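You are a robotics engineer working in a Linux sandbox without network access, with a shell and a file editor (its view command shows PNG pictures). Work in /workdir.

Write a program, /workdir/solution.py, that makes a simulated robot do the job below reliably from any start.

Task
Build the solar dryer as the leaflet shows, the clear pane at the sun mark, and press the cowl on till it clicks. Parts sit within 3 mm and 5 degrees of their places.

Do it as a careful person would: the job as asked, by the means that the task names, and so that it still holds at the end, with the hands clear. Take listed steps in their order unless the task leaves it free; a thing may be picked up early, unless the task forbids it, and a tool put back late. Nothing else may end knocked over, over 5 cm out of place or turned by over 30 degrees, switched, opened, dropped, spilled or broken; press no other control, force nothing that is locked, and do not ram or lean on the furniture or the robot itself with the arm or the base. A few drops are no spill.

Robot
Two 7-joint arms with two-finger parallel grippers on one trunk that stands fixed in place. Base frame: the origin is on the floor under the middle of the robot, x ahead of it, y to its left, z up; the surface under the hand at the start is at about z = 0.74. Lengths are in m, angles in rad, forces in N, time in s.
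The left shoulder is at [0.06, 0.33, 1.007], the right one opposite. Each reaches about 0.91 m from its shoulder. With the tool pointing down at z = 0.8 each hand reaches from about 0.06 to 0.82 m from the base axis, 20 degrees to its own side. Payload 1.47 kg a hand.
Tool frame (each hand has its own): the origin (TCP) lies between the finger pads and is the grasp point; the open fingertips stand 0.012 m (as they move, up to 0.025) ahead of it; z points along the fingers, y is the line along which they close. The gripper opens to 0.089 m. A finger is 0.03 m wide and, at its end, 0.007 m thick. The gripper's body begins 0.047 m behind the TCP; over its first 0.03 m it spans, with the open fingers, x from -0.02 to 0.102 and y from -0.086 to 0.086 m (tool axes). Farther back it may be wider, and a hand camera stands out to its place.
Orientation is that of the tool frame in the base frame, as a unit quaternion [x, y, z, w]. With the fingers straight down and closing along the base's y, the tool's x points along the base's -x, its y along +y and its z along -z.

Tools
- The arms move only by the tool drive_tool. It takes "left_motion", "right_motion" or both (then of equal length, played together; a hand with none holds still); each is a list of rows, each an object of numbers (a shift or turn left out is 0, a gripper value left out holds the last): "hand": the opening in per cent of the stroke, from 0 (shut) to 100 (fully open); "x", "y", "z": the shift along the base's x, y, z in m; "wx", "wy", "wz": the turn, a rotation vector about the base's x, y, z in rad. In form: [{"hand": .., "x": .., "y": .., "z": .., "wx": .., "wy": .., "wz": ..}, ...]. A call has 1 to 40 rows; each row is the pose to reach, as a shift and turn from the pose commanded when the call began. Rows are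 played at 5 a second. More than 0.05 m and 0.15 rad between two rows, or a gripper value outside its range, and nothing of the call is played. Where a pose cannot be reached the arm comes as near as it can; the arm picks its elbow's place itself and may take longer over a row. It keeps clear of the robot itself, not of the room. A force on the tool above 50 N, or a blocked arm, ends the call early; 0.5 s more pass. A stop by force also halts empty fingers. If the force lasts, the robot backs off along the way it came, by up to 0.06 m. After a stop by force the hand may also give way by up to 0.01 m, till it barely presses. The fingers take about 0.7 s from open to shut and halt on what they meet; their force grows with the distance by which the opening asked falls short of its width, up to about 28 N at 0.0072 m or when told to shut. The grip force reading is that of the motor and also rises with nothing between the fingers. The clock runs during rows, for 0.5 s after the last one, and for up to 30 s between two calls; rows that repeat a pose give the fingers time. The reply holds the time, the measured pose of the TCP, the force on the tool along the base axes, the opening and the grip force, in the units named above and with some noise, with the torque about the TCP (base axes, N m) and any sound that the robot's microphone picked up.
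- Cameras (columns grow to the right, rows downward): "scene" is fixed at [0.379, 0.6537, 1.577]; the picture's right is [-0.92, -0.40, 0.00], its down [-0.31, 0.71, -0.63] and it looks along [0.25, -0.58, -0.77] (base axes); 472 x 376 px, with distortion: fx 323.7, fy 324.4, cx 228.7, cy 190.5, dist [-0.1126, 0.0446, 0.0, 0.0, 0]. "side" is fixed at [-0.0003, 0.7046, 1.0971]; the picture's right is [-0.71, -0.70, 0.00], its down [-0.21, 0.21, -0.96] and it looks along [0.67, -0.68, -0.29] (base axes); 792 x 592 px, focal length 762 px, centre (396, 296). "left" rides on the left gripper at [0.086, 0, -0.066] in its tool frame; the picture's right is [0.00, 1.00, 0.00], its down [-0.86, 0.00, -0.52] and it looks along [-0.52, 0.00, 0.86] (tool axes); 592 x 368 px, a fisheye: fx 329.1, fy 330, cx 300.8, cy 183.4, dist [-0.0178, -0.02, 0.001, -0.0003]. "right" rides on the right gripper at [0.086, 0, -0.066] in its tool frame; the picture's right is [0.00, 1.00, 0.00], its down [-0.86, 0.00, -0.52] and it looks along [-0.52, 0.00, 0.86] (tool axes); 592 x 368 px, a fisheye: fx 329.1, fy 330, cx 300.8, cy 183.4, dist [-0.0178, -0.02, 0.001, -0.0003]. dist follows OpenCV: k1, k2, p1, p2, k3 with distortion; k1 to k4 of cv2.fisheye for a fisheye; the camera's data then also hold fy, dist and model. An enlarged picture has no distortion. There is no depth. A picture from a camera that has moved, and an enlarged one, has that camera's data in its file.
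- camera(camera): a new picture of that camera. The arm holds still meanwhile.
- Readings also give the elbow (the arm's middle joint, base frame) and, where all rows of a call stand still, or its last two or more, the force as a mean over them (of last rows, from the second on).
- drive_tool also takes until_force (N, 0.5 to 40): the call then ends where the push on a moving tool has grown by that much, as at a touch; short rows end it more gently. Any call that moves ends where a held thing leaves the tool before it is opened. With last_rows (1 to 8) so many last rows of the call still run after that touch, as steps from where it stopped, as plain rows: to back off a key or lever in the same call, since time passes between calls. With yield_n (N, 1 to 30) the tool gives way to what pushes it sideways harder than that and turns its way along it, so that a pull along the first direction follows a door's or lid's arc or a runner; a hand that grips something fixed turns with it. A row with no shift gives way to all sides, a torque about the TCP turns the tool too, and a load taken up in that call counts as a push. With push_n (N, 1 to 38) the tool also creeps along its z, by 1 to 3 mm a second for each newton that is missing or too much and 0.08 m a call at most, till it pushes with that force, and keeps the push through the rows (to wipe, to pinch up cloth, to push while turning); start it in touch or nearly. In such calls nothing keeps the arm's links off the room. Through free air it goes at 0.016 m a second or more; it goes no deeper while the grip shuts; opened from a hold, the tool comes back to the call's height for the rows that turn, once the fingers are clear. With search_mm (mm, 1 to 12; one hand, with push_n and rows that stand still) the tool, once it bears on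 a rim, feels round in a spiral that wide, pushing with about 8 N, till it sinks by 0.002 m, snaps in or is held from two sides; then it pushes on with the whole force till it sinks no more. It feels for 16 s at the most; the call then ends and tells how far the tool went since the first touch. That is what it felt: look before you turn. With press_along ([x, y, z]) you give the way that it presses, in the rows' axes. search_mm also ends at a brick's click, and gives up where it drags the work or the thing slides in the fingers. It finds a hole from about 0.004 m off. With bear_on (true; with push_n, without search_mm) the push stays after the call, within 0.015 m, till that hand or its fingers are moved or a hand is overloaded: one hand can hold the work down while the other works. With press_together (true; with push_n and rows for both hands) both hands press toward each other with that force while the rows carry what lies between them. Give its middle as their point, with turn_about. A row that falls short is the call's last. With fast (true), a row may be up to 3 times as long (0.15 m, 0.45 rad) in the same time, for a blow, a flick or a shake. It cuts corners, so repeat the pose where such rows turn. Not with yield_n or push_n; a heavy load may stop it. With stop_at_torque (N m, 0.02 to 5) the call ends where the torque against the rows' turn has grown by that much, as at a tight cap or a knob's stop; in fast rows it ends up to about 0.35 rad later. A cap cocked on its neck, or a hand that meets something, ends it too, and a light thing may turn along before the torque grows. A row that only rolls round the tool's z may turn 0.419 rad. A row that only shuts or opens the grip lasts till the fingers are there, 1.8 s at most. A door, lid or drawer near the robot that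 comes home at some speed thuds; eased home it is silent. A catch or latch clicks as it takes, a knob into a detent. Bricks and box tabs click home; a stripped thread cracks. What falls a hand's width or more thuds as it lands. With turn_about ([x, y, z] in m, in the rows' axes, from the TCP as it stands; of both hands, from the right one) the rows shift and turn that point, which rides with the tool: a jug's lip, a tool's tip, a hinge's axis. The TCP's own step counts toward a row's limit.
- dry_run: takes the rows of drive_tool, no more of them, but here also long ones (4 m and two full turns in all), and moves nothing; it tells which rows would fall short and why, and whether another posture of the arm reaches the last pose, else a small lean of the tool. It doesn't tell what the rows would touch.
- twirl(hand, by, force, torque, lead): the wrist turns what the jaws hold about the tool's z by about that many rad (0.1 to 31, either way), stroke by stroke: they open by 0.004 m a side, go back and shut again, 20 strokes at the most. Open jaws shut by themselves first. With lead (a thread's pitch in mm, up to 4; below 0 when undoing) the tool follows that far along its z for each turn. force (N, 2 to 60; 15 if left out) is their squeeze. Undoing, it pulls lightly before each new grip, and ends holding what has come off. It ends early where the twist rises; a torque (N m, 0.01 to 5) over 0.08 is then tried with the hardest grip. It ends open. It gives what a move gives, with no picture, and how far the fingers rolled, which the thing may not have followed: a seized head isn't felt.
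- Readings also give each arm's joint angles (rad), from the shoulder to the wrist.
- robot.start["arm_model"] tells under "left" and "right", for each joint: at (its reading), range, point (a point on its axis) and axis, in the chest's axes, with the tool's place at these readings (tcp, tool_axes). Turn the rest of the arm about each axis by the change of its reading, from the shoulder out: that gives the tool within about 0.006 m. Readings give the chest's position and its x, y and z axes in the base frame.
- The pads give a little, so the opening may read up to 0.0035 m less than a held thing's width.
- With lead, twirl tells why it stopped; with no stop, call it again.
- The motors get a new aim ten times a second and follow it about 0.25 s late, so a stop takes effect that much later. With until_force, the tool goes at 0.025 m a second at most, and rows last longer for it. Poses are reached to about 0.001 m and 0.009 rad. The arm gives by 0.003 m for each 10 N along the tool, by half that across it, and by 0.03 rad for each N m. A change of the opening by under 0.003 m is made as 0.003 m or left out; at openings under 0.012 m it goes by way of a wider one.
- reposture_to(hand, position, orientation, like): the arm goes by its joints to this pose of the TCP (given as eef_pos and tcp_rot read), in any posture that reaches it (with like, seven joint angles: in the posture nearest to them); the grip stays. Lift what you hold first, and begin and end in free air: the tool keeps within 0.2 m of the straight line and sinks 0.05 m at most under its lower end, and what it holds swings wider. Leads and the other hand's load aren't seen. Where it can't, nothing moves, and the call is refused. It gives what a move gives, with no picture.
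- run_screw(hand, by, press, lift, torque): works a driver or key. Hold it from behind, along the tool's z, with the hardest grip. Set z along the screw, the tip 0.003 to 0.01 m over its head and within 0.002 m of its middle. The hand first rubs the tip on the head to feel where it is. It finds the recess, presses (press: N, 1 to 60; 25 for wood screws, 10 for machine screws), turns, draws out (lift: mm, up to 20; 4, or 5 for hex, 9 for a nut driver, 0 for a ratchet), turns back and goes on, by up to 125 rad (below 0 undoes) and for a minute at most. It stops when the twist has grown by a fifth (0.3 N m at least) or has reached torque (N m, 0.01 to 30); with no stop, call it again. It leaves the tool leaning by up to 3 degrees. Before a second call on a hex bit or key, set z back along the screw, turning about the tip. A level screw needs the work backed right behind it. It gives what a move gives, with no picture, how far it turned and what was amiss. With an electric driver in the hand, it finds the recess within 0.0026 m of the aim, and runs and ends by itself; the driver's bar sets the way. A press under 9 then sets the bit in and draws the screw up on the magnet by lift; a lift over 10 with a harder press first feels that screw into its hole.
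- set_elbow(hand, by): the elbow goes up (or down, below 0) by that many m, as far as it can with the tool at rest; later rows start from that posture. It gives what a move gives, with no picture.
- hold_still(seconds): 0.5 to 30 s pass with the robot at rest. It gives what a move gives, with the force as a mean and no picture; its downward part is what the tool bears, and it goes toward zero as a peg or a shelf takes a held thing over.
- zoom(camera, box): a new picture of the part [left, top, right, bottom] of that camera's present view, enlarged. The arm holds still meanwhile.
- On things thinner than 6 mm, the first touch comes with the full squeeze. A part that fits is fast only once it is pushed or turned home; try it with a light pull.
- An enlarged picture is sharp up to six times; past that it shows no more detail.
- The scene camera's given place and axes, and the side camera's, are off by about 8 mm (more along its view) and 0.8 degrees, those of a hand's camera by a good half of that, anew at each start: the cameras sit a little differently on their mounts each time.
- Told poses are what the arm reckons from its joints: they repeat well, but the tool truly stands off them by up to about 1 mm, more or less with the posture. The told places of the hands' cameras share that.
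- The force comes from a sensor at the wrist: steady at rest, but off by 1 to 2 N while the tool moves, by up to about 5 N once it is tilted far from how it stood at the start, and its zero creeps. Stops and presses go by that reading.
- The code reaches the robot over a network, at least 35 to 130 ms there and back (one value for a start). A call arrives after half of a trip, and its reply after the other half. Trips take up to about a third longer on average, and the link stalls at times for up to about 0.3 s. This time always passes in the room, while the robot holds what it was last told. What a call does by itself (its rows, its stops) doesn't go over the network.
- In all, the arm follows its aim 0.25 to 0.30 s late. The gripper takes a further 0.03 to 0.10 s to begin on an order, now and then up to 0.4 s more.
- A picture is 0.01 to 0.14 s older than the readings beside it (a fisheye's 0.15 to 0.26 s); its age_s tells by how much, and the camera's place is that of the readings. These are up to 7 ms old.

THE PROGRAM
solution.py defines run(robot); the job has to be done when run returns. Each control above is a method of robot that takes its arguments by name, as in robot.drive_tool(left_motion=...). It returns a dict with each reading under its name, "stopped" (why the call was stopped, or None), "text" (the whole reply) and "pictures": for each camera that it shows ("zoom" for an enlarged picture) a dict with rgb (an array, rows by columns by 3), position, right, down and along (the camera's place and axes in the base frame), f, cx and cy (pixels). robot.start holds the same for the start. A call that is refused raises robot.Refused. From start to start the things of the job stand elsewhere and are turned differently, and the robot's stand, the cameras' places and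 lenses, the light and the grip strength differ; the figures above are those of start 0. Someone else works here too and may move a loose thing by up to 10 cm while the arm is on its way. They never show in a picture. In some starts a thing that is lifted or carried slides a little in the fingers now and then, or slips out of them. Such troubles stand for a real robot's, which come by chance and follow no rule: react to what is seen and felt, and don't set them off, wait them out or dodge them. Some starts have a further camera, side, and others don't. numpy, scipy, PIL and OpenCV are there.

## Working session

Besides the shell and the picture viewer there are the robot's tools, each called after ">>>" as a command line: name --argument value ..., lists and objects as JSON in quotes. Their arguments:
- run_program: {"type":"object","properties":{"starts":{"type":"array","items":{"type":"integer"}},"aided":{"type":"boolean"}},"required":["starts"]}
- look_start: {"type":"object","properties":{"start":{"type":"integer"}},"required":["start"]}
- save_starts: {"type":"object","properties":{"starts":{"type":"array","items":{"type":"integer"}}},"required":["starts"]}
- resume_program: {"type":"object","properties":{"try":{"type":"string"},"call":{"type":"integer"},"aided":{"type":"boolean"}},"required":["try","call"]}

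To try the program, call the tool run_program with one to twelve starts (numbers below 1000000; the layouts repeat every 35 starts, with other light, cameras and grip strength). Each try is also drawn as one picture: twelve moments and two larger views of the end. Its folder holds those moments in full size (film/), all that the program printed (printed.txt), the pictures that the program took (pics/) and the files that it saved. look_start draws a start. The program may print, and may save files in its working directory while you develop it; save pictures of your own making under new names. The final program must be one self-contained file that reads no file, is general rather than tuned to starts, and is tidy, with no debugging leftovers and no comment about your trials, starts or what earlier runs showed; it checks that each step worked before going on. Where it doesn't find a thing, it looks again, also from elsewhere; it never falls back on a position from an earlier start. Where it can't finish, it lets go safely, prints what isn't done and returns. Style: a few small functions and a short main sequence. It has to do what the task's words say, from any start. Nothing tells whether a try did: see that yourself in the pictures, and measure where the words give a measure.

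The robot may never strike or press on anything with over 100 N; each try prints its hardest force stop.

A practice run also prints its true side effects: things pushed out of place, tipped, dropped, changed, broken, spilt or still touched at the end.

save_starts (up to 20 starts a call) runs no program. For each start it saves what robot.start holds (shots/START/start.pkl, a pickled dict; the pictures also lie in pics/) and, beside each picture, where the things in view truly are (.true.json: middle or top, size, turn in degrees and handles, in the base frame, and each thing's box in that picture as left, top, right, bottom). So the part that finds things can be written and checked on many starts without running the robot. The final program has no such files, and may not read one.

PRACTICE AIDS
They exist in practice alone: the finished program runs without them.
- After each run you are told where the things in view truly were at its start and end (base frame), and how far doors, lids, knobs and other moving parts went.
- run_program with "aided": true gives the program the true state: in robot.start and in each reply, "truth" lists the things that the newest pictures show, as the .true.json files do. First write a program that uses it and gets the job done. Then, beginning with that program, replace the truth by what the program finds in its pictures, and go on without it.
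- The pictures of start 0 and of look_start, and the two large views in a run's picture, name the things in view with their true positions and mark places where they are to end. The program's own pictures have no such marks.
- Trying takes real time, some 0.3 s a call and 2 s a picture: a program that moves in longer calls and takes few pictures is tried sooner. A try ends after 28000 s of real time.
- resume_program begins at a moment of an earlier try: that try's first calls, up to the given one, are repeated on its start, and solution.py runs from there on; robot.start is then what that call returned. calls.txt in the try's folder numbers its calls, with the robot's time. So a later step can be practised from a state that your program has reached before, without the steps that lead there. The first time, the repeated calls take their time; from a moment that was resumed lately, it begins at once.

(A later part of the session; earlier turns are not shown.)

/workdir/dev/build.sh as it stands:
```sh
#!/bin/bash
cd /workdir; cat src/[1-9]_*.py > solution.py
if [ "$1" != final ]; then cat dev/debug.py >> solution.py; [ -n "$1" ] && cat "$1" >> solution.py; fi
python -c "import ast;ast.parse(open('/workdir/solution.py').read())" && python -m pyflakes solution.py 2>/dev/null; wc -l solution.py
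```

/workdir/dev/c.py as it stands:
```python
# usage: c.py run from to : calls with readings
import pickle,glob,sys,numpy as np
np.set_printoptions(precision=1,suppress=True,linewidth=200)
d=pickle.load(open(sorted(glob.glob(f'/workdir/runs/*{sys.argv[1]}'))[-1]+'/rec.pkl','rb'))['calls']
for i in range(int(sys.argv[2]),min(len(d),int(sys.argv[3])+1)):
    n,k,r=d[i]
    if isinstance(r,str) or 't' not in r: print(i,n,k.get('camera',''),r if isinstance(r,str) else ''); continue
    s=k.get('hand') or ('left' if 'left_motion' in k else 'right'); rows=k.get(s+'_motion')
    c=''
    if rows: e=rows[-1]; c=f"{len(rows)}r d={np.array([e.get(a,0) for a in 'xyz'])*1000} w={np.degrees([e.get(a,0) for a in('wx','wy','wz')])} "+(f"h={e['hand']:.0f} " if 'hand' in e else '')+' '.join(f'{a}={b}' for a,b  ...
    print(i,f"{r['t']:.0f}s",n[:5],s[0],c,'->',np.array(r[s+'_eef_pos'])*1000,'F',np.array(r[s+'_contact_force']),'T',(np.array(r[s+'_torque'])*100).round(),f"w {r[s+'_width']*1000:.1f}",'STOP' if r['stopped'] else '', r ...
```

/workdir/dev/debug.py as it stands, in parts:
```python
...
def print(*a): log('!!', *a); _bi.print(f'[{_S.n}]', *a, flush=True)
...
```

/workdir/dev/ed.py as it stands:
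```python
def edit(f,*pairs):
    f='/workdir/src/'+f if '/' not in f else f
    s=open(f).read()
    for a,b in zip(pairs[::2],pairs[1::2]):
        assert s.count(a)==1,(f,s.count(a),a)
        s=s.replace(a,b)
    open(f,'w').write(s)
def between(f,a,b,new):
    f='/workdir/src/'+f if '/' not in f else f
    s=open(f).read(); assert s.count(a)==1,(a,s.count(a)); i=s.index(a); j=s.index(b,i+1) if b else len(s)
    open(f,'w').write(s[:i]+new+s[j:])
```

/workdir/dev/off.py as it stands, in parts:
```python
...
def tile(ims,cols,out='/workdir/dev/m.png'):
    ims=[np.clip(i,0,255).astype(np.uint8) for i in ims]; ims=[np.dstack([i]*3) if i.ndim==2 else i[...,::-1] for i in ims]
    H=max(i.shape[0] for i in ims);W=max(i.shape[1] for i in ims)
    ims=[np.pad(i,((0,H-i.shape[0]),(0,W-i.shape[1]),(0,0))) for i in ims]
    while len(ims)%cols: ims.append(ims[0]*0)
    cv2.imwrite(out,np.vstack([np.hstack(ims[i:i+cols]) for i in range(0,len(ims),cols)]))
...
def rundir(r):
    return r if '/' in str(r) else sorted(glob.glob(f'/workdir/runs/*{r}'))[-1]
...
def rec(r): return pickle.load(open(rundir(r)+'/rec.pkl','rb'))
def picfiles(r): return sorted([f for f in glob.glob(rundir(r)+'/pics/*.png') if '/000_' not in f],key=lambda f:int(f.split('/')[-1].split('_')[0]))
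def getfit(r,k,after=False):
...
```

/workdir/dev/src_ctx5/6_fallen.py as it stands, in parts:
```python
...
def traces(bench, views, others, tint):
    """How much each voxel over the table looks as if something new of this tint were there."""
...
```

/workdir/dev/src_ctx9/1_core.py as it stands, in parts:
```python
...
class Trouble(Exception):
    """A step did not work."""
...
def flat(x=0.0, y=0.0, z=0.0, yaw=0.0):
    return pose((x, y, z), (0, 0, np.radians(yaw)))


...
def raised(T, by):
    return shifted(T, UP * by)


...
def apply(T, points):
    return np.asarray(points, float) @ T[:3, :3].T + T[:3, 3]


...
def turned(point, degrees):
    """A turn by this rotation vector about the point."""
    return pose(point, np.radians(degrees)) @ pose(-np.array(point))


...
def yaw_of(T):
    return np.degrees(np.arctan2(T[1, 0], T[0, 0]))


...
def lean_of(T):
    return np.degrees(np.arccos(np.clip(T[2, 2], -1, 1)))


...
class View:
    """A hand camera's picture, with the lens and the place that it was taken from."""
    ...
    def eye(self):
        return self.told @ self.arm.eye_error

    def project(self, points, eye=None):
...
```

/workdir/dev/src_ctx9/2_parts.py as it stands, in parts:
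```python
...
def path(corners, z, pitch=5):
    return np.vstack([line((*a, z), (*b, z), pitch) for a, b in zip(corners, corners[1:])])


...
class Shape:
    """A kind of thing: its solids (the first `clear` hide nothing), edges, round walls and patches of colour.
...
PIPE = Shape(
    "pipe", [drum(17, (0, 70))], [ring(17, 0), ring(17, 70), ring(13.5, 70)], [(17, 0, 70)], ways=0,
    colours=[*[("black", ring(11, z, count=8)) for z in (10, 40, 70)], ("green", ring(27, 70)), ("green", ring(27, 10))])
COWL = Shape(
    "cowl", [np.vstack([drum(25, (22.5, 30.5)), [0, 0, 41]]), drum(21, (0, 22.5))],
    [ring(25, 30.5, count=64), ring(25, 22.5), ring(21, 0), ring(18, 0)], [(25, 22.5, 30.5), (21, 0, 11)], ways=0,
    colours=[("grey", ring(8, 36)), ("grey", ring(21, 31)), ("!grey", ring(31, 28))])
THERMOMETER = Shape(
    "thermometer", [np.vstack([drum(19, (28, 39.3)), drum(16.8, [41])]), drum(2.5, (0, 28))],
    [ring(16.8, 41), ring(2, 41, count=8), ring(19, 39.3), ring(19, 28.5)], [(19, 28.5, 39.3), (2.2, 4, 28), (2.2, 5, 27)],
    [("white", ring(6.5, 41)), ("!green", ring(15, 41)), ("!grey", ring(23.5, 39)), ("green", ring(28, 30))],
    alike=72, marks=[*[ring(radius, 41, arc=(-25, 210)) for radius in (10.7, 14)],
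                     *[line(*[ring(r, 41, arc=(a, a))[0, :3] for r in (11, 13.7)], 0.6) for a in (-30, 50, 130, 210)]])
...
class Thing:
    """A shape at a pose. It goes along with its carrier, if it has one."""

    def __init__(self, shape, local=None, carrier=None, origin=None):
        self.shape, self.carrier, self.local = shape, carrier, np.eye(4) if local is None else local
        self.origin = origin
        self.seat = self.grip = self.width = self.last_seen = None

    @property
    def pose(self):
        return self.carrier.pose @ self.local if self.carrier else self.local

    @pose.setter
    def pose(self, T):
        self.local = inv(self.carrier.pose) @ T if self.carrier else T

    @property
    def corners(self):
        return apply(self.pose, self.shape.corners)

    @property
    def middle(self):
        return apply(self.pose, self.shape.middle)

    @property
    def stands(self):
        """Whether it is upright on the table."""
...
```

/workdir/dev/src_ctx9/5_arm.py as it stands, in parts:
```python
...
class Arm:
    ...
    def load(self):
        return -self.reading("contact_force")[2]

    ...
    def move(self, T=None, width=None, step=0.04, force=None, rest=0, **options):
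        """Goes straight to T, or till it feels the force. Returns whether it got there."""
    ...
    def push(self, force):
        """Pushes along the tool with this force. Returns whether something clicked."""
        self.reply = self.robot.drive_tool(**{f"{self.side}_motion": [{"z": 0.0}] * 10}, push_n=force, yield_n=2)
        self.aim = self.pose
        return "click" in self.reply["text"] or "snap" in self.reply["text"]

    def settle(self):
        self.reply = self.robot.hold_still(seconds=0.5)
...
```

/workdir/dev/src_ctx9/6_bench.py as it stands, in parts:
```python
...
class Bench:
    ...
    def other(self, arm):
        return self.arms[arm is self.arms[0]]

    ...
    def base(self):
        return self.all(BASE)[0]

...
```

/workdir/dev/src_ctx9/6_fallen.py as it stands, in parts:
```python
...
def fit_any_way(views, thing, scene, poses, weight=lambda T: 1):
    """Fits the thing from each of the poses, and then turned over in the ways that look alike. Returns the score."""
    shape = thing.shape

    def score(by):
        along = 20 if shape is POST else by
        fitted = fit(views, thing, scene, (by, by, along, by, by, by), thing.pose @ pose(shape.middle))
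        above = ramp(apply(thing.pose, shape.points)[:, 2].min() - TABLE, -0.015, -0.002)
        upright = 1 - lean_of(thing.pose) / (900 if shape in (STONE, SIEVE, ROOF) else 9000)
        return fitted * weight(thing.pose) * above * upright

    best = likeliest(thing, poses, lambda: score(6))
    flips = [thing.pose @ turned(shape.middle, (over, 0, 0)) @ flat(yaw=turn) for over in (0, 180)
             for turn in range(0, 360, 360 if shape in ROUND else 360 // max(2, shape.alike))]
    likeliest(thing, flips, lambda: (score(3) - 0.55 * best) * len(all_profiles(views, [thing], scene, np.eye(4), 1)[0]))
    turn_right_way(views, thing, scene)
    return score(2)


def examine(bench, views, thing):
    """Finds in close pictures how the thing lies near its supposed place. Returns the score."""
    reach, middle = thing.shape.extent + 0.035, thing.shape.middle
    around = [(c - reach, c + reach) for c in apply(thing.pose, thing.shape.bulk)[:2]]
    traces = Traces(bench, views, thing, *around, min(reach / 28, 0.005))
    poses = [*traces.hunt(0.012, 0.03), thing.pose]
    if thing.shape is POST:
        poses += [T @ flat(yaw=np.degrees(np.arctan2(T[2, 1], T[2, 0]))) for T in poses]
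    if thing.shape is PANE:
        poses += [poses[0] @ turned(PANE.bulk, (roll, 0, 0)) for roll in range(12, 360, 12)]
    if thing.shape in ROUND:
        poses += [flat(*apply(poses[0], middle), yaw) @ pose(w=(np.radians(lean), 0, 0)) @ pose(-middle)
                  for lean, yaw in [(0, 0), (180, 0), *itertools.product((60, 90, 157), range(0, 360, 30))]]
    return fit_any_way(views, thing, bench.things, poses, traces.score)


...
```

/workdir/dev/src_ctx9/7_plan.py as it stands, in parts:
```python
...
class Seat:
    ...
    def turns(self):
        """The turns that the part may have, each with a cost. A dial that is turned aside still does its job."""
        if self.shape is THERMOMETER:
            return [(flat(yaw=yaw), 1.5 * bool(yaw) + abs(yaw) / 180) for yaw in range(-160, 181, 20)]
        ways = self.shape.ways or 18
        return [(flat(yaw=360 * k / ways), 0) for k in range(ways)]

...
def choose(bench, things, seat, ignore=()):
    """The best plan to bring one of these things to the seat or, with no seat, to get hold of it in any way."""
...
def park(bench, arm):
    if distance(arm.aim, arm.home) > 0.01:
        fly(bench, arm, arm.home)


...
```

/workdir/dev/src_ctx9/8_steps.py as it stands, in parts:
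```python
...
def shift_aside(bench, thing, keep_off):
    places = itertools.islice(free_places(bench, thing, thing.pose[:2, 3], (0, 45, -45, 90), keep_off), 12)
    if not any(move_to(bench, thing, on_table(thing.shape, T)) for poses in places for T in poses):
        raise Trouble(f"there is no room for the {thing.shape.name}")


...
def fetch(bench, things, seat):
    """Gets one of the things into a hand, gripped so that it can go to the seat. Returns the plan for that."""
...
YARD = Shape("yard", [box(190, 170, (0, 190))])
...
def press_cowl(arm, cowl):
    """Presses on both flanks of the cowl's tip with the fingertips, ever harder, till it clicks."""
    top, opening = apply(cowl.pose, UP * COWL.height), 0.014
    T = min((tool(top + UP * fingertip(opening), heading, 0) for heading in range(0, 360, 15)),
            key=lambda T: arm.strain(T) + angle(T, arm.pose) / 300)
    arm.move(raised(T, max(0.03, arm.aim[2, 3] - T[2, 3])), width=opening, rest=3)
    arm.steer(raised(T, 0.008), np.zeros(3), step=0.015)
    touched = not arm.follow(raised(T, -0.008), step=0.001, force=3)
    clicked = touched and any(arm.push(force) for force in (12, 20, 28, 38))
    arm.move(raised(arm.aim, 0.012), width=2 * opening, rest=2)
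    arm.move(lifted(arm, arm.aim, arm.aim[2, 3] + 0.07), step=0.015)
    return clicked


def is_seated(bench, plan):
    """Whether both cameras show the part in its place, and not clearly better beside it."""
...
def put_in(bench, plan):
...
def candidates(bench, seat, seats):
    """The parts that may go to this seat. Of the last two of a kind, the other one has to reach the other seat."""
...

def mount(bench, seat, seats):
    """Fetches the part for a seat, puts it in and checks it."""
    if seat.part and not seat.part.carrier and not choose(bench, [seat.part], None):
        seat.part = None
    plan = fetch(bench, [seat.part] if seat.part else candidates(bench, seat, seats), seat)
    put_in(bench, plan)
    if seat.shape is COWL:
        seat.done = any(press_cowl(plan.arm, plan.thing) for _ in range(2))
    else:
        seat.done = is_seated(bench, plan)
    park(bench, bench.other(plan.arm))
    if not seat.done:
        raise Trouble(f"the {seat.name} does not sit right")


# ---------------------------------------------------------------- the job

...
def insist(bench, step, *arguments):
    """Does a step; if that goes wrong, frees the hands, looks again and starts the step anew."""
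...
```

```bash
cd /workdir && python dev/c.py 028_start50 152 190 | cut -c1-190; grep -h -B1 -A1 "PRESS\|IN cowl" runs/027_start7[0145]/log.txt | grep -v "fit#\|MOUNT\|^--" | cut -c1-140
```

```text
152 1435s hold_ r  -> [ 504.6  -49.2 1031.2] F [ 0.4  0.2 -0.2] T [-3.  4.  2.] w 49.7  
153 zoom right 
154 zoom left 
155 1438s drive r 3r d=[  1.5   0.6 -11.5] w=[-0.1  0.1 -0.1] until_force=6 -> [ 505.5  -48.5 1020. ] F [ 0.4  0.2 -0.1] T [-3.  5.  2.] w 49.7  
156 1439s drive r 1r d=[ 0.5 -0.1 -0.2] w=[0. 0. 0.] until_force=6 -> [ 506.9  -48.2 1019.5] F [ 0.3  0.1 -0.2] T [-2.  4.  2.] w 49.7  
157 1440s drive r 1r d=[-0.6 -0.3  0.2] w=[0. 0. 0.] until_force=6 -> [ 505.6  -48.5 1019.9] F [ 0.4  0.1 -0.2] T [-2.  5.  2.] w 49.7  
158 1441s drive r 1r d=[ 0.4 -0.1 -0.1] w=[0. 0. 0.] until_force=6 -> [ 506.6  -49.4 1019.5] F [ 0.4  0.1 -0.2] T [-1.  6.  1.] w 49.7  
159 1443s drive r 8r d=[-0.4  0.6 -7.8] w=[0. 0. 0.] until_force=4 -> [ 506.2  -48.9 1011.9] F [ 0.3  0.1 -0.2] T [-2.  4.  2.] w 49.7  
160 1446s drive r 25r d=[  0.    0.  -24.5] w=[0. 0. 0.] until_force=6 -> [ 506.1  -48.3 1006.5] F [0.2 0.3 0.7] T [-3.  6.  2.] w 49.7 STOP 
161 1448s drive r 3r d=[0. 0. 0.] w=[0. 0. 0.] h=70  -> [ 506.2  -48.3 1006.5] F [0.4 0.2 0. ] T [-4.  5.  1.] w 62.1  
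162 1449s drive r 4r d=[ 0. -0. 40.] w=[0. 0. 0.]  -> [ 505.8  -48.5 1046.2] F [ 0.3  0.  -0.2] T [-1.  6.  2.] w 62.1  
163 1450s drive r 2r d=[ 0.  0. 70.] w=[0. 0. 0.]  -> [ 505.6  -48.8 1116.5] F [0.3 0.1 0. ] T [-1.  5.  1.] w 62.1  
164 1452s drive r 6r d=[0.4 4.3 0. ] w=[-17.4   3.5  -6.6] h=16  -> [ 506.7  -44.4 1116.4] F [0.  0.3 0.1] T [-5.  0.  1.] w 14.5  
165 1454s drive r 5r d=[ -0.   -0.  -72.9] w=[0. 0. 0.]  -> [ 506.2  -44.1 1043.8] F [0.3 0.2 0.4] T [-4.  3.  1.] w 14.5  
166 1454s drive r 1r d=[ 0.3 -0.2 -0.1] w=[0. 0. 0.]  -> [ 506.1  -44.  1043.6] F [0.3 0.2 0.2] T [-3.  4.  1.] w 14.5  
167 1455s drive r 1r d=[ 0.4 -0.3  0. ] w=[0. 0. 0.]  -> [ 506.7  -45.  1043.5] F [0.4 0.2 0.2] T [-4.  6.  0.] w 14.5  
168 1456s drive r 1r d=[-0.1  0.5  0.1] w=[0. 0. 0.]  -> [ 507.   -43.7 1043.6] F [0.1 0.2 0.3] T [-3.  2.  0.] w 14.5  
169 1460s drive r 16r d=[ -0.4  -0.5 -16. ] w=[0. 0. 0.] until_force=3 -> [ 506.8  -44.1 1032.1] F [0.2 0.2 0.8] T [-5.  7.  1.] w 14.5 STOP 
170 1463s drive r 10r d=[0. 0. 0.] w=[0. 0. 0.] push_n=12 yield_n=2 -> [ 507.3  -43.9 1031.7] F [-1.4 -0.6 12.6] T [-3. 15.  2.] w 14.7  
171 1465s drive r 10r d=[0. 0. 0.] w=[0. 0. 0.] push_n=20 yield_n=2 -> [ 506.8  -43.8 1032.6] F [-0.5 -0.1 20.1] T [-3. 15.  1.] w 10.8  
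172 1468s drive r 10r d=[0. 0. 0.] w=[0. 0. 0.] push_n=28 yield_n=2 -> [ 506.6  -43.6 1032.4] F [-1.  -0.8 27.7] T [-5. 14.  0.] w 11.5  
173 1471s drive r 10r d=[0. 0. 0.] w=[0. 0. 0.] push_n=38 yield_n=2 -> [ 506.5  -43.7 1032.3] F [-0.8  0.1 37.7] T [-5.  9. -2.] w 12.4  
174 1472s drive r 3r d=[ 0.  0. 12.] w=[0. 0. 0.] h=31  -> [ 505.1  -44.9 1030. ] F [ 2.6  1.8 18.8] T [-2. -5.  1.] w 26.9  
175 1474s drive r 5r d=[ 0.  0. 70.] w=[0. 0. 0.]  -> [ 502.1  -47.3 1058.1] F [0.1 0.  0. ] T [-1.  2.  0.] w 27.6 STOP 
176 1475s drive r 4r d=[1.4 0.5 7.3] w=[-0.6  0.6 -0. ] h=16  -> [ 503.5  -46.6 1065.5] F [0.3 0.2 0.1] T [-3.  4.  0.] w 13.6  
177 1476s drive r 2r d=[  0.1  -0.5 -21.8] w=[0. 0. 0.]  -> [ 503.6  -47.4 1043.5] F [0.4 0.3 0.3] T [-4.  6.  1.] w 13.6  
178 1477s drive r 1r d=[2.4 2.4 0.1] w=[0. 0. 0.]  -> [ 506.1  -45.  1043.5] F [ 0.2  0.3 -0.1] T [-4.  2.  1.] w 13.6  
179 1478s drive r 1r d=[0.4 0.5 0.1] w=[0. 0. 0.]  -> [ 506.7  -43.6 1043.1] F [0.2 0.2 0.2] T [-4.  3.  1.] w 13.6  
180 1479s drive r 1r d=[-0.1 -0.6  0.4] w=[0. 0. 0.]  -> [ 506.2  -45.2 1044.7] F [0.3 0.2 0.1] T [-4.  4.  1.] w 13.6  
181 1482s drive r 17r d=[  0.3   0.7 -16.9] w=[0. 0. 0.] until_force=3 -> [ 506.9  -44.1 1032.4] F [ 0.4 -0.1  1. ] T [-3.  5.  1.] w 13.6 STOP 
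182 1485s drive r 10r d=[0. 0. 0.] w=[0. 0. 0.] push_n=12 yield_n=2 -> [ 507.1  -43.9 1031.9] F [-0.5 -0.9 11. ] T [-7.  6.  1.] w 14.0  
183 1488s drive r 10r d=[0. 0. 0.] w=[0. 0. 0.] push_n=20 yield_n=2 -> [ 506.5  -44.  1031.7] F [-0.1 -1.  19.2] T [-4.  2.  2.] w 14.5  
184 1490s drive r 10r d=[0. 0. 0.] w=[0. 0. 0.] push_n=28 yield_n=2 -> [ 506.4  -44.  1031.5] F [-0.8 -0.6 28.3] T [-5.  5.  1.] w 15.2  
185 1494s drive r 10r d=[0. 0. 0.] w=[0. 0. 0.] push_n=38 yield_n=2 -> [ 506.1  -44.3 1031.4] F [ 0.1 -0.3 37.5] T [-4. -3.  3.] w 14.5  
186 1496s drive r 3r d=[ 0.  0. 12.] w=[0. 0. 0.] h=31  -> [ 505.3  -45.3 1029. ] F [ 2.6  1.6 19.9] T [4. 3. 1.] w 27.6  
187 1497s drive r 5r d=[ 0.  0. 70.] w=[0. 0. 0.]  -> [ 501.9  -47.5 1056.7] F [0.4 0.2 0.6] T [-4.  6.  0.] w 28.1 STOP 
188 1500s repos l  -> [ 349.9  520.7 1150.1] F [-0.7  0.7 -0.4] T [ -7. -12.  -3.] w 88.8  
189 1501s drive r 1r d=[0.  0.  3.3] w=[0. 0. 0.]  -> [ 502.2  -47.4 1059.7] F [0.2 0.3 0.2] T [-5.  3.  0.] w 28.1  
190 1502s drive r 3r d=[0. 0. 0.] w=[0. 0. 0.] h=100  -> [ 502.2  -47.4 1059.7] F [0.2 0.3 0.2] T [-4.  3.  1.] w 88.8  
[549 940s]   IN cowl True rel goal 0.8 -0.3 0.7 0.1 -0.4 0.1 F [-0.6  0.4  0.3] calls 6
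[561 962s]   TEXT heard: snap
[563 965s]   PRESS True
[508 896s]   IN cowl True rel goal 0.5 0.3 1.3 -0.2 0.1 -0.0 F [ 1.1 -0.8  2.4] calls 6
[519 920s]   TEXT heard: snap
[521 922s]   stopped: stopped in row 3 (right hand): the held thing left the tool; the commanded pose is now the measured one
[521 922s]   PRESS True
[510 882s]   IN cowl True rel goal 0.3 -0.5 0.2 -0.1 0.0 0.3 F [-0.1  0.3  0.7] calls 6
[519 900s]   TEXT heard: snap
[521 903s]   PRESS True
[740 1378s]   IN cowl True rel goal 0.3 0.2 0.3 -0.2 -0.0 0.0 F [ 0.1 -1.4  0.6] calls 6
[750 1398s]   TEXT heard: snap
[752 1402s]   PRESS True
```

```bash
cd /workdir && python - <<'EOF'
import pickle
for r in ('028_start50','027_start50'):
    d=pickle.load(open(f'runs/{r}/rec.pkl','rb'))['calls']
    last=None
    for i,(n,k,x) in enumerate(d):
        if isinstance(x,dict) and x.get('truth'):
            for t in x['truth']:
                if 'pipe' in t['name']:
                    s=(tuple(round(c,2) for c in t['centre']),t['tilt'])
                    if s!=last: print(r,i,n,{a:b for a,b in t.items() if a not in('box',)}); last=s
EOF
```

```text
028_start50 1 hold_still {'name': 'chimney pipe', 'centre': [0.816, -0.31, 0.757], 'size': [0.034, 0.034, 0.07], 'yaw': 77.0, 'tilt': 90, 'foot_top_z': [0.733, 0.781]}
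028_start50 7 drive_tool {'name': 'chimney pipe', 'centre': [0.774, -0.293, 0.756], 'size': [0.034, 0.034, 0.07], 'yaw': 77.0, 'tilt': 90, 'foot_top_z': [0.732, 0.78]}
028_start50 41 drive_tool {'name': 'chimney pipe', 'centre': [0.771, -0.293, 0.776], 'size': [0.034, 0.034, 0.07], 'yaw': 78.0, 'tilt': 90, 'foot_top_z': [0.752, 0.8]}
028_start50 42 drive_tool {'name': 'chimney pipe', 'centre': [0.772, -0.293, 0.955], 'size': [0.034, 0.034, 0.07], 'yaw': 78.0, 'tilt': 90, 'foot_top_z': [0.931, 0.979]}
028_start50 45 drive_tool {'name': 'chimney pipe', 'centre': [0.702, -0.217, 0.988], 'size': [0.034, 0.034, 0.07], 'yaw': 110.0, 'tilt': 70, 'foot_top_z': [0.954, 1.022]}
028_start50 46 drive_tool {'name': 'chimney pipe', 'centre': [0.635, -0.144, 1.021], 'size': [0.034, 0.034, 0.07], 'yaw': 128.0, 'tilt': 34, 'foot_top_z': [0.979, 1.063]}
028_start50 47 drive_tool {'name': 'chimney pipe', 'centre': [0.568, -0.071, 1.055], 'size': [0.034, 0.034, 0.07], 'yaw': 134.0, 'tilt': 25, 'foot_top_z': [1.013, 1.096]}
028_start50 48 drive_tool {'name': 'chimney pipe', 'centre': [0.504, 0.001, 1.088], 'size': [0.034, 0.034, 0.07], 'yaw': 127.0, 'tilt': 71, 'foot_top_z': [1.058, 1.117]}
028_start50 63 reposture_to {'name': 'chimney pipe', 'centre': [0.45, 0.124, 1.094], 'size': [0.034, 0.034, 0.07], 'yaw': 151.0, 'tilt': 179, 'foot_top_z': [1.058, 1.129]}
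028_start50 64 drive_tool {'name': 'chimney pipe', 'centre': [0.451, 0.124, 0.929], 'size': [0.034, 0.034, 0.07], 'yaw': 151.0, 'tilt': 179, 'foot_top_z': [0.894, 0.964]}
028_start50 65 drive_tool {'name': 'chimney pipe', 'centre': [0.477, 0.098, 0.929], 'size': [0.034, 0.034, 0.07], 'yaw': 99.0, 'tilt': 179, 'foot_top_z': [0.894, 0.964]}
028_start50 66 drive_tool {'name': 'chimney pipe', 'centre': [0.477, 0.099, 0.991], 'size': [0.034, 0.034, 0.07], 'yaw': 99.0, 'tilt': 179, 'foot_top_z': [0.956, 1.026]}
028_start50 68 drive_tool {'name': 'chimney pipe', 'centre': [0.505, -0.046, 0.991], 'size': [0.034, 0.034, 0.07], 'yaw': 33.0, 'tilt': 180, 'foot_top_z': [0.956, 1.026]}
028_start50 69 drive_tool {'name': 'chimney pipe', 'centre': [0.504, -0.047, 0.978], 'size': [0.034, 0.034, 0.07], 'yaw': 33.0, 'tilt': 180, 'foot_top_z': [0.943, 1.013]}
028_start50 74 drive_tool {'name': 'chimney pipe', 'centre': [0.505, -0.045, 0.966], 'size': [0.034, 0.034, 0.07], 'yaw': 33.0, 'tilt': 180, 'foot_top_z': [0.931, 1.001]}
028_start50 78 drive_tool {'name': 'chimney pipe', 'centre': [0.506, -0.044, 0.958], 'size': [0.034, 0.034, 0.07], 'yaw': 33.0, 'tilt': 180, 'foot_top_z': [0.923, 0.994]}
028_start50 79 drive_tool {'name': 'chimney pipe', 'centre': [0.506, -0.044, 0.948], 'size': [0.034, 0.034, 0.07], 'yaw': 33.0, 'tilt': 180, 'foot_top_z': [0.912, 0.983]}
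028_start50 80 drive_tool {'name': 'chimney pipe', 'centre': [0.506, -0.044, 0.944], 'size': [0.034, 0.034, 0.07], 'yaw': 33.0, 'tilt': 180, 'foot_top_z': [0.909, 0.979]}
028_start50 174 drive_tool {'name': 'chimney pipe', 'centre': [0.505, -0.045, 0.944], 'size': [0.034, 0.034, 0.07], 'yaw': 33.0, 'tilt': 179, 'foot_top_z': [0.909, 0.979]}
028_start50 175 drive_tool {'name': 'chimney pipe', 'centre': [0.506, -0.044, 0.944], 'size': [0.034, 0.034, 0.07], 'yaw': 32.0, 'tilt': 180, 'foot_top_z': [0.909, 0.979]}
028_start50 186 drive_tool {'name': 'chimney pipe', 'centre': [0.505, -0.044, 0.944], 'size': [0.034, 0.034, 0.07], 'yaw': 32.0, 'tilt': 179, 'foot_top_z': [0.909, 0.979]}
028_start50 187 drive_tool {'name': 'chimney pipe', 'centre': [0.505, -0.044, 0.944], 'size': [0.034, 0.034, 0.07], 'yaw': 32.0, 'tilt': 180, 'foot_top_z': [0.909, 0.979]}
028_start50 237 drive_tool {'name': 'chimney pipe', 'centre': [0.505, -0.044, 0.944], 'size': [0.034, 0.034, 0.07], 'yaw': 31.0, 'tilt': 179, 'foot_top_z': [0.909, 0.979]}
028_start50 238 reposture_to {'name': 'chimney pipe', 'centre': [0.505, -0.044, 0.944], 'size': [0.034, 0.034, 0.07], 'yaw': 31.0, 'tilt': 180, 'foot_top_z': [0.909, 0.979]}
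028_start50 277 drive_tool {'name': 'chimney pipe', 'centre': [0.505, -0.045, 0.944], 'size': [0.034, 0.034, 0.07], 'yaw': 31.0, 'tilt': 179, 'foot_top_z': [0.909, 0.979]}
028_start50 278 drive_tool {'name': 'chimney pipe', 'centre': [0.506, -0.044, 0.944], 'size': [0.034, 0.034, 0.07], 'yaw': 31.0, 'tilt': 180, 'foot_top_z': [0.909, 0.979]}
028_start50 289 drive_tool {'name': 'chimney pipe', 'centre': [0.504, -0.045, 0.944], 'size': [0.034, 0.034, 0.07], 'yaw': 31.0, 'tilt': 178, 'foot_top_z': [0.909, 0.98]}
028_start50 290 drive_tool {'name': 'chimney pipe', 'centre': [0.505, -0.044, 0.944], 'size': [0.034, 0.034, 0.07], 'yaw': 31.0, 'tilt': 180, 'foot_top_z': [0.909, 0.979]}
028_start50 338 drive_tool {'name': 'chimney pipe', 'centre': [0.505, -0.044, 0.944], 'size': [0.034, 0.034, 0.07], 'yaw': 31.0, 'tilt': 179, 'foot_top_z': [0.909, 0.98]}
028_start50 339 drive_tool {'name': 'chimney pipe', 'centre': [0.505, -0.044, 0.944], 'size': [0.034, 0.034, 0.07], 'yaw': 31.0, 'tilt': 180, 'foot_top_z': [0.909, 0.979]}
028_start50 377 drive_tool {'name': 'chimney pipe', 'centre': [0.506, -0.044, 0.944], 'size': [0.034, 0.034, 0.07], 'yaw': 31.0, 'tilt': 179, 'foot_top_z': [0.909, 0.979]}
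028_start50 378 drive_tool {'name': 'chimney pipe', 'centre': [0.506, -0.044, 0.944], 'size': [0.034, 0.034, 0.07], 'yaw': 31.0, 'tilt': 180, 'foot_top_z': [0.909, 0.979]}
028_start50 388 drive_tool {'name': 'chimney pipe', 'centre': [0.506, -0.043, 0.944], 'size': [0.034, 0.034, 0.07], 'yaw': 31.0, 'tilt': 179, 'foot_top_z': [0.909, 0.979]}
028_start50 389 drive_tool {'name': 'chimney pipe', 'centre': [0.506, -0.044, 0.944], 'size': [0.034, 0.034, 0.07], 'yaw': 30.0, 'tilt': 180, 'foot_top_z': [0.909, 0.979]}
027_start50 0 start {'name': 'chimney pipe', 'centre': [0.769, -0.299, 0.775], 'size': [0.034, 0.034, 0.07], 'yaw': 47.0, 'tilt': 0, 'foot_top_z': [0.74, 0.81]}
027_start50 518 drive_tool {'name': 'chimney pipe', 'centre': [0.768, -0.299, 0.795], 'size': [0.034, 0.034, 0.07], 'yaw': 47.0, 'tilt': 0, 'foot_top_z': [0.76, 0.83]}
027_start50 519 drive_tool {'name': 'chimney pipe', 'centre': [0.769, -0.299, 0.94], 'size': [0.034, 0.034, 0.07], 'yaw': 47.0, 'tilt': 0, 'foot_top_z': [0.904, 0.975]}
027_start50 520 drive_tool {'name': 'chimney pipe', 'centre': [0.697, -0.172, 0.94], 'size': [0.034, 0.034, 0.07], 'yaw': 52.0, 'tilt': 0, 'foot_top_z': [0.905, 0.975]}
027_start50 521 drive_tool {'name': 'chimney pipe', 'centre': [0.627, -0.127, 0.94], 'size': [0.034, 0.034, 0.07], 'yaw': 54.0, 'tilt': 0, 'foot_top_z': [0.905, 0.975]}
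027_start50 522 drive_tool {'name': 'chimney pipe', 'centre': [0.627, -0.126, 0.991], 'size': [0.034, 0.034, 0.07], 'yaw': 54.0, 'tilt': 0, 'foot_top_z': [0.956, 1.027]}
027_start50 523 drive_tool {'name': 'chimney pipe', 'centre': [0.505, -0.046, 0.991], 'size': [0.034, 0.034, 0.07], 'yaw': 57.0, 'tilt': 0, 'foot_top_z': [0.956, 1.027]}
027_start50 524 drive_tool {'name': 'chimney pipe', 'centre': [0.506, -0.046, 0.978], 'size': [0.034, 0.034, 0.07], 'yaw': 57.0, 'tilt': 0, 'foot_top_z': [0.943, 1.013]}
027_start50 529 drive_tool {'name': 'chimney pipe', 'centre': [0.506, -0.046, 0.965], 'size': [0.034, 0.034, 0.07], 'yaw': 56.0, 'tilt': 0, 'foot_top_z': [0.93, 1.0]}
027_start50 530 drive_tool {'name': 'chimney pipe', 'centre': [0.506, -0.046, 0.966], 'size': [0.034, 0.034, 0.07], 'yaw': 56.0, 'tilt': 0, 'foot_top_z': [0.93, 1.001]}
027_start50 532 drive_tool {'name': 'chimney pipe', 'centre': [0.505, -0.046, 0.965], 'size': [0.034, 0.034, 0.07], 'yaw': 56.0, 'tilt': 0, 'foot_top_z': [0.93, 1.0]}
027_start50 534 drive_tool {'name': 'chimney pipe', 'centre': [0.505, -0.046, 0.946], 'size': [0.034, 0.034, 0.07], 'yaw': 56.0, 'tilt': 0, 'foot_top_z': [0.911, 0.981]}
027_start50 535 drive_tool {'name': 'chimney pipe', 'centre': [0.506, -0.046, 0.944], 'size': [0.034, 0.034, 0.07], 'yaw': 56.0, 'tilt': 0, 'foot_top_z': [0.909, 0.979]}
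```

```bash
cd /workdir && cat dev/p.py; grep -n "zoom" runs/028_start50/calls.txt | sed -n '1,3p'; ls runs/028_start50/pics | grep png | tr '\n' ' ' | cut -c1-1500; ls pics start0/pics | head -30
```

```text
# usage: p.py run cols scale call...   : raw pictures by call number
exec(open('/workdir/dev/off.py').read())
r=sys.argv[1]; calls=[int(l.split()[0]) for l in open(rundir(r)+'/calls.txt') if l.split()[3] in('camera','zoom')]
P=picfiles(r); s=float(sys.argv[3]); ims=[]
for c in sys.argv[4:]:
    im=cv2.imread(P[calls.index(int(c))])[...,::-1]; ims.append(cv2.resize(im,None,fx=s,fy=s,interpolation=cv2.INTER_AREA))
tile(ims,int(sys.argv[2]))
17:17 27.8 s zoom
19:19 30.3 s zoom
21:21 32.8 s zoom
1015_zoom.png 1018_zoom.png 1021_zoom.png 1029_zoom.png 1030_zoom.png 662_zoom.png 674_zoom.png 677_left.png 679_left.png 681_left.png 684_right.png 686_right.png 688_right.png 692_zoom.png 694_zoom.png 696_zoom.png 698_zoom.png 701_zoom.png 714_zoom.png 716_zoom.png 718_zoom.png 720_zoom.png 736_zoom.png 737_zoom.png 749_zoom.png 750_zoom.png 754_zoom.png 757_zoom.png 775_zoom.png 778_left.png 780_left.png 782_left.png 786_right.png 788_right.png 790_right.png 793_zoom.png 795_zoom.png 797_zoom.png 799_zoom.png 802_zoom.png 819_zoom.png 820_zoom.png 860_zoom.png 864_zoom.png 867_zoom.png 876_zoom.png 877_zoom.png 912_zoom.png 914_zoom.png 917_zoom.png 925_zoom.png 926_zoom.png 966_zoom.png 968_zoom.png 971_zoom.png 979_zoom.png 980_zoom.png 
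pics:

start0/pics:
000_left.json
000_left.png
000_right.json
000_right.png
000_scene.json
000_scene.png
000_side.json
000_side.png
```

```bash
cd /workdir && python - <<'EOF'
exec(open('/workdir/dev/off.py').read())
ims=[]
for n in (692,694,696,701,716,718):
    im=cv2.imread(f'runs/028_start50/pics/{n}_zoom.png')[...,::-1].astype(np.float32)
    im=255*(im/255)**0.5
    ims.append(cv2.resize(im,None,fx=430/im.shape[1],fy=430/im.shape[1],interpolation=cv2.INTER_AREA))
tile(ims,3)
EOF
```

```text
(no output)
```

View /workdir/dev/m.png

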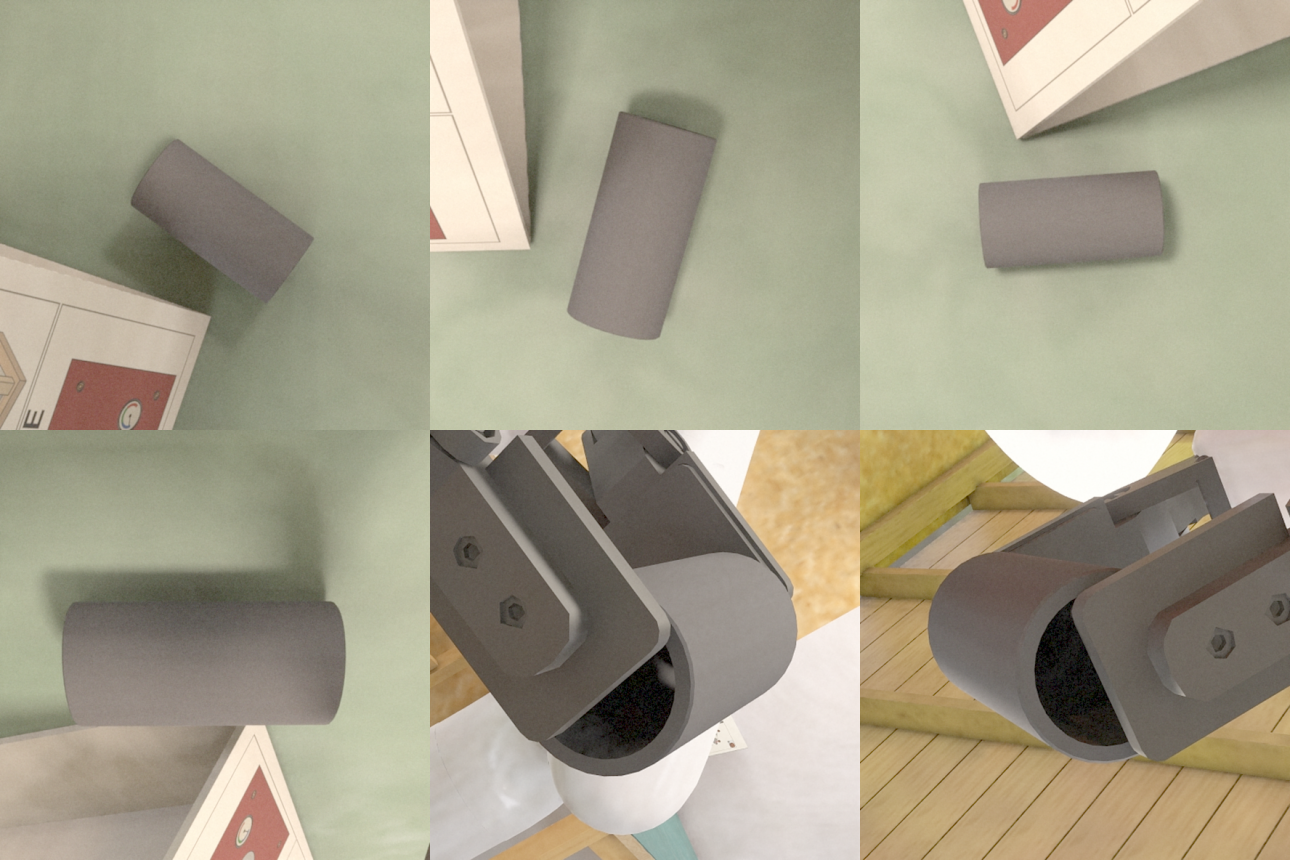

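```bash
cd /workdir && grep -n "MOUNT pipe" -A22 runs/027_start50/log.txt | grep "fit#\|took\|IN \|SEATED" | cut -c1-90; python - <<'EOF'
exec(open('/workdir/dev/off.py').read())
ims=[]
def cut(r,pred,maxn):
    out=[]
    for k,f in enumerate(rec(r)['fits']):
        if f['scene'][f['thing']][0]=='pipe' and pred(f): out.append(k)
    return out
def crops(r,k,off=0):
    f=rec(r)['fits'][k]; P=sorted(glob.glob(rundir(r)+'/pics/*.png'),key=lambda p:int(p.split('/')[-1].split('_')[0])); P=[p for p in P if '/000_' not in p]
    for v in f['views']:
        rgb=cv2.imread(P[v['n']-1+off])[...,::-1]
        V=View(dict(v['lens'],rgb=rgb),SimpleNamespace(eye_error=np.eye(4))); V.told=v['eye']
        T=f['result']; top=max((apply(T,[0,0,z]) for z in(0,.07)),key=lambda p:p[2]); c=V.project(top[None])[0]
        s=np.linalg.norm(V.project(top[None]+V.eye[:3,0]*.03)[0]-c)
        im=cv2.getRectSubPix(V.image,(int(2*s),int(2*s)),tuple(map(float,c))); ims.append(cv2.resize(255*(im/255)**.5,(260,260),interpolation=cv2.INTER_CUBIC))
for r in('027_start50','028_start50'):
    ks={}
    for k in cut(r,lambda f:f['n']>60 and lean_of(f['result'])<10,0): ks[rec(r)['fits'][k]['views'][0]['n']]=k
    n0=len(ims)
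    for k in list(ks.values())[:4]: crops(r,k)
    del ims[n0+5:]
    while len(ims)%5: ims.append(ims[0]*0)
tile(ims,5)
EOF
```

```text
327-[512 914s]     fit#289 pipe + r 0.72 d= -2.2 -0.9 0.0 -0.0 0.0 -0.0
329-[515 918s]     fit#290 pipe + r 0.77 d= 0.2 0.1 0.0 -0.0 0.0 -0.0
330-[517 923s]   took, width 0.0336
333-[528 940s]     fit#291 base + rl 0.56 d= -0.4 -0.5 0.0 -0.0 -0.0 0.4
334-[528 940s]     fit#292 base + r 0.58 d= 0.2 0.2 1.2 0.0 0.2 -0.3
335-[528 940s]     fit#293 base + l 0.64 d= -0.3 -0.7 -1.3 -0.2 -0.2 0.2
336-[528 940s]     fit#294 roof  rl 0.69 d= -0.0 0.1 0.0 -0.1 0.0 -0.1
337-[528 940s]     fit#295.. best pipe 0.62 d= 0.1 -0.3 1.2 -0.3 -0.1 -0.0
338-[535 952s]   IN pipe True rel goal 0.5 -0.5 1.5 0.1 -0.2 -0.2 F [0.7 0.1 0.4] calls 7
339-[540 956s]     fit#299 base + rl 0.54 d= -0.2 -0.1 -0.0 -0.0 -0.0 0.3
340-[540 956s]     fit#300 base + r 0.67 d= 0.3 -0.1 1.5 0.1 0.1 -0.2
341-[540 956s]     fit#301 base + l 0.65 d= -0.2 -0.2 -2.0 -0.2 -0.1 0.2
342-[540 956s]     fit#302 pipe  rl 0.75 d= 0.0 0.2 -0.4 0.1 -0.1 -0.0
343-[540 956s]     fit#303 pipe  rl 0.74 d= 0.4 -0.5 1.0 0.1 -0.1 -0.0
344-[540 956s]   SEATED pipe True 0.4 -0.5 1.0 0.1 -0.1 -0.0
347-[544 968s]     fit#304 cowl + r 0.78 d= -0.2 -0.2 -0.0 0.0 0.0 0.0
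```

View /workdir/dev/m.png

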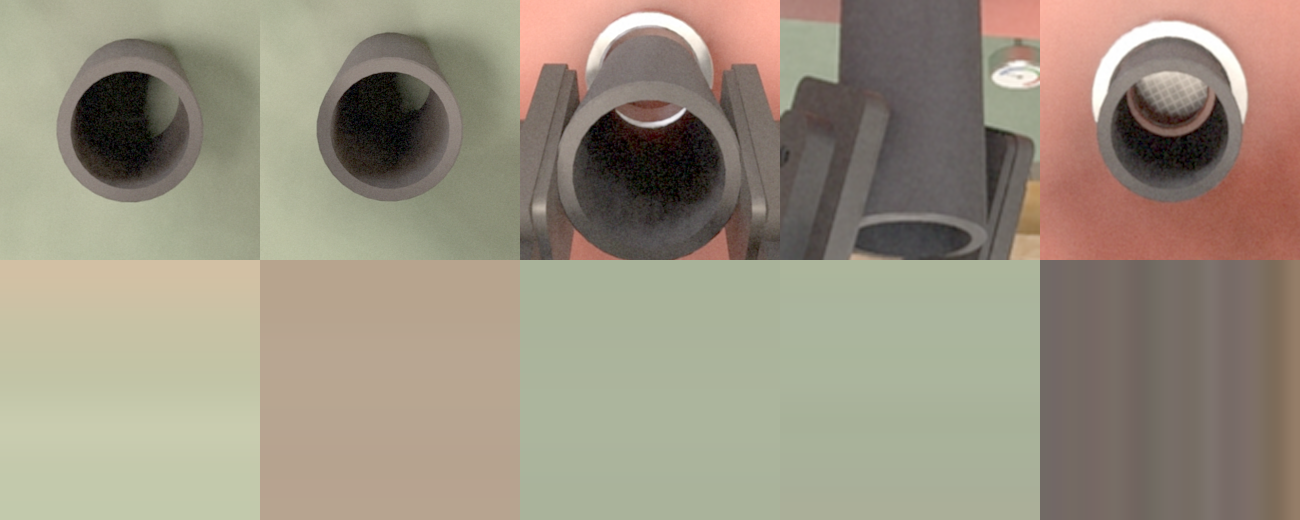

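```bash
cd /workdir && python - <<'EOF'
exec(open('/workdir/dev/off.py').read())
ims=[]
r='028_start50'; P=picfiles(r); seen=set()
for k,f in enumerate(rec(r)['fits']):
    if f['scene'][f['thing']][0]=='pipe' and lean_of(f['result'])<10 and f['n']>670:
        for v in f['views']:
            if v['n'] in seen or len(ims)>=5: continue
            seen.add(v['n'])
            V=View(dict(v['lens'],rgb=cv2.imread(P[v['n']])[...,::-1]),SimpleNamespace(eye_error=np.eye(4))); V.told=v['eye']
            top=apply(f['result'],[0,0,.07]); c=V.project(top[None])[0]
            s=np.linalg.norm(V.project(top[None]+V.eye[:3,0]*.03)[0]-c)
            im=cv2.getRectSubPix(V.image,(int(2*s),int(2*s)),tuple(map(float,c))); ims.append(cv2.resize(255*(im/255)**.5,(260,260),interpolation=cv2.INTER_CUBIC))
tile(ims,5)
EOF
```

```text
(no output)
```

View /workdir/dev/m.png

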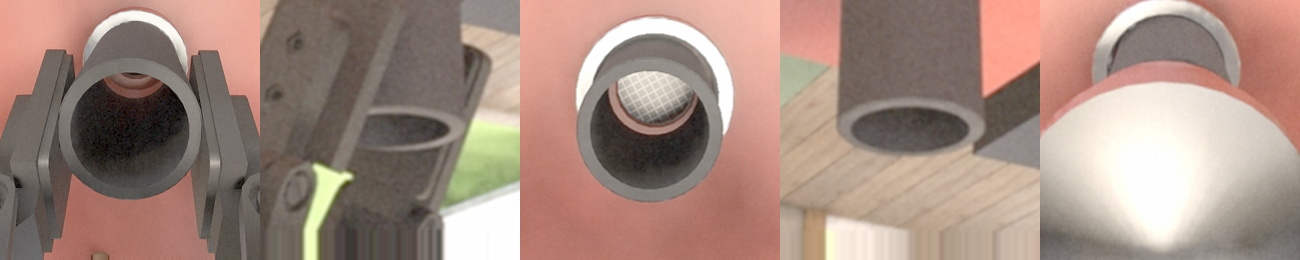

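```bash
cd /workdir && python - <<'EOF'
import sys; sys.path.insert(0,'dev'); from ed import *
edit('src/5_arm.py',
'''    @property
    def root(self):
        return self

    def rides_on(self, other):
        return self is other
''','''    @property
    def clicked(self):
        return "click" in self.reply["text"] or "snap" in self.reply["text"]

    @property
    def root(self):
        return self

    def rides_on(self, other):
        return self is other
''',
'''        return "click" in self.reply["text"] or "snap" in self.reply["text"]

    def settle''','''        return self.clicked

    def settle''')
edit('src/6_fallen.py',
'''    flips = [thing.pose @ turned(shape.middle, (over, 0, 0)) @ flat(yaw=turn) for over in (0, 180)
''','''    flips = [thing.pose @ turned(shape.middle, (over, 0, 0)) @ flat(yaw=turn)
             for over in ([0] if shape is PIPE else [0, 180])
''',
'''    return fit_any_way(views, thing, bench.things, poses, traces.score)
''','''    if thing.shape is PIPE:
        poses = [T @ END_FOR_END if lean_of(T) > 120 else T for T in poses]
    return fit_any_way(views, thing, bench.things, poses, traces.score)
''')
edit('src/2_parts.py','COWL = Shape(','END_FOR_END = turned(PIPE.middle, (180, 0, 0))\nCOWL = Shape(')
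edit('src/8_steps.py',
'''    arm.move(raised(arm.aim, 0.012), width=2 * opening, rest=2)
''','''    arm.move(raised(arm.aim, 0.012), width=2 * opening, rest=2)
    clicked = clicked or arm.clicked
''')
between('src/8_steps.py','def mount(','# ---------------------------------------------------------------- the job','''def free_the_pipe(bench, seat):
    """Takes off a cowl that does not click, so that the pipe can be turned over: its two ends look alike."""
    chimney = seat.guides[0]
    shift_aside(bench, seat.part, [Thing(YARD, bench.base.pose)])
    chimney.part.pose, chimney.done = chimney.part.pose @ END_FOR_END, False


def mount(bench, seat, seats):
    """Fetches the part for a seat, puts it in and checks it."""
    for guide in seat.guides:
        if not guide.done:
            insist(bench, mount, guide, seats)
    if seat.part and not seat.part.carrier and not choose(bench, [seat.part], None):
        seat.part = None
    plan = fetch(bench, [seat.part] if seat.part else candidates(bench, seat, seats), seat)
    put_in(bench, plan)
    clicked = seat.shape is COWL and any(press_cowl(plan.arm, plan.thing) for _ in range(2))
    seated = clicked or is_seated(bench, plan)
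    park(bench, bench.other(plan.arm))
    if not seated or seat.shape is THERMOMETER and yaw_of(plan.turn):
        raise Trouble(f"the {seat.name} does not sit right")
    if seat.shape is COWL and not clicked:
        free_the_pipe(bench, seat)
        raise Trouble("the cowl did not click")
    seat.done = True


''')
EOF
cat dev/ed.py; grep -n "def mount" -B8 -A24 src/8_steps.py | tail -8
```

```text
def edit(f,*pairs):
    f='/workdir/src/'+f if '/' not in f else f
    s=open(f).read()
    for a,b in zip(pairs[::2],pairs[1::2]):
        assert s.count(a)==1,(f,s.count(a),a)
        s=s.replace(a,b)
    open(f,'w').write(s)
def between(f,a,b,new):
    f='/workdir/src/'+f if '/' not in f else f
    s=open(f).read(); assert s.count(a)==1,(a,s.count(a)); i=s.index(a); j=s.index(b,i+1) if b else len(s)
    open(f,'w').write(s[:i]+new+s[j:])
561-    seat.done = True
562-
563-
564-# ---------------------------------------------------------------- the job
565-
566-def put_away(bench, thing):
567-    """Sets a held thing down where it came from or on a free place. Returns whether it did."""
568-    places = itertools.islice(free_places(bench, thing, thing.middle[:2], keep_off=[Thing(YARD, bench.base.pose)]), 8)
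```

```bash
cd /workdir && cat > dev/x1.py <<'EOF'
def prepare(bench, seats):
    seat = seats[-1]; turns = seat.turns
    seat.turns = lambda: turns() if seat.part and seat.part.carrier is seat.carrier or getattr(seat, 'once', 0) else [(flat(yaw=80), 1.5)]
    global let_go
    lg = let_go
    def let_go(thing, carrier=None):
        if thing.shape is THERMOMETER: seat.once = 1
        return lg(thing, carrier)
EOF
sed -n '690,694p' runs/028_start50/calls.txt; python dev/mkres.py 028_start50 692 dev/x1.py && dev/build.sh dev/h.py
```

```text
690 1307.4 s reposture_to
691 1312.1 s drive_tool
692 1315.2 s reposture_to
693 1315.6 s zoom
694 1317.6 s drive_tool
73 691 [('base', array([506., -42., 740.])), ('rack', array([591., 197., 740.])), ('stand', array([570., 398., 740.])), ('cowl', array([ 454., -328.,  740.])), ('thermometer', array([ 646., -474.,  740.]))] 12500
2342 solution.py
```

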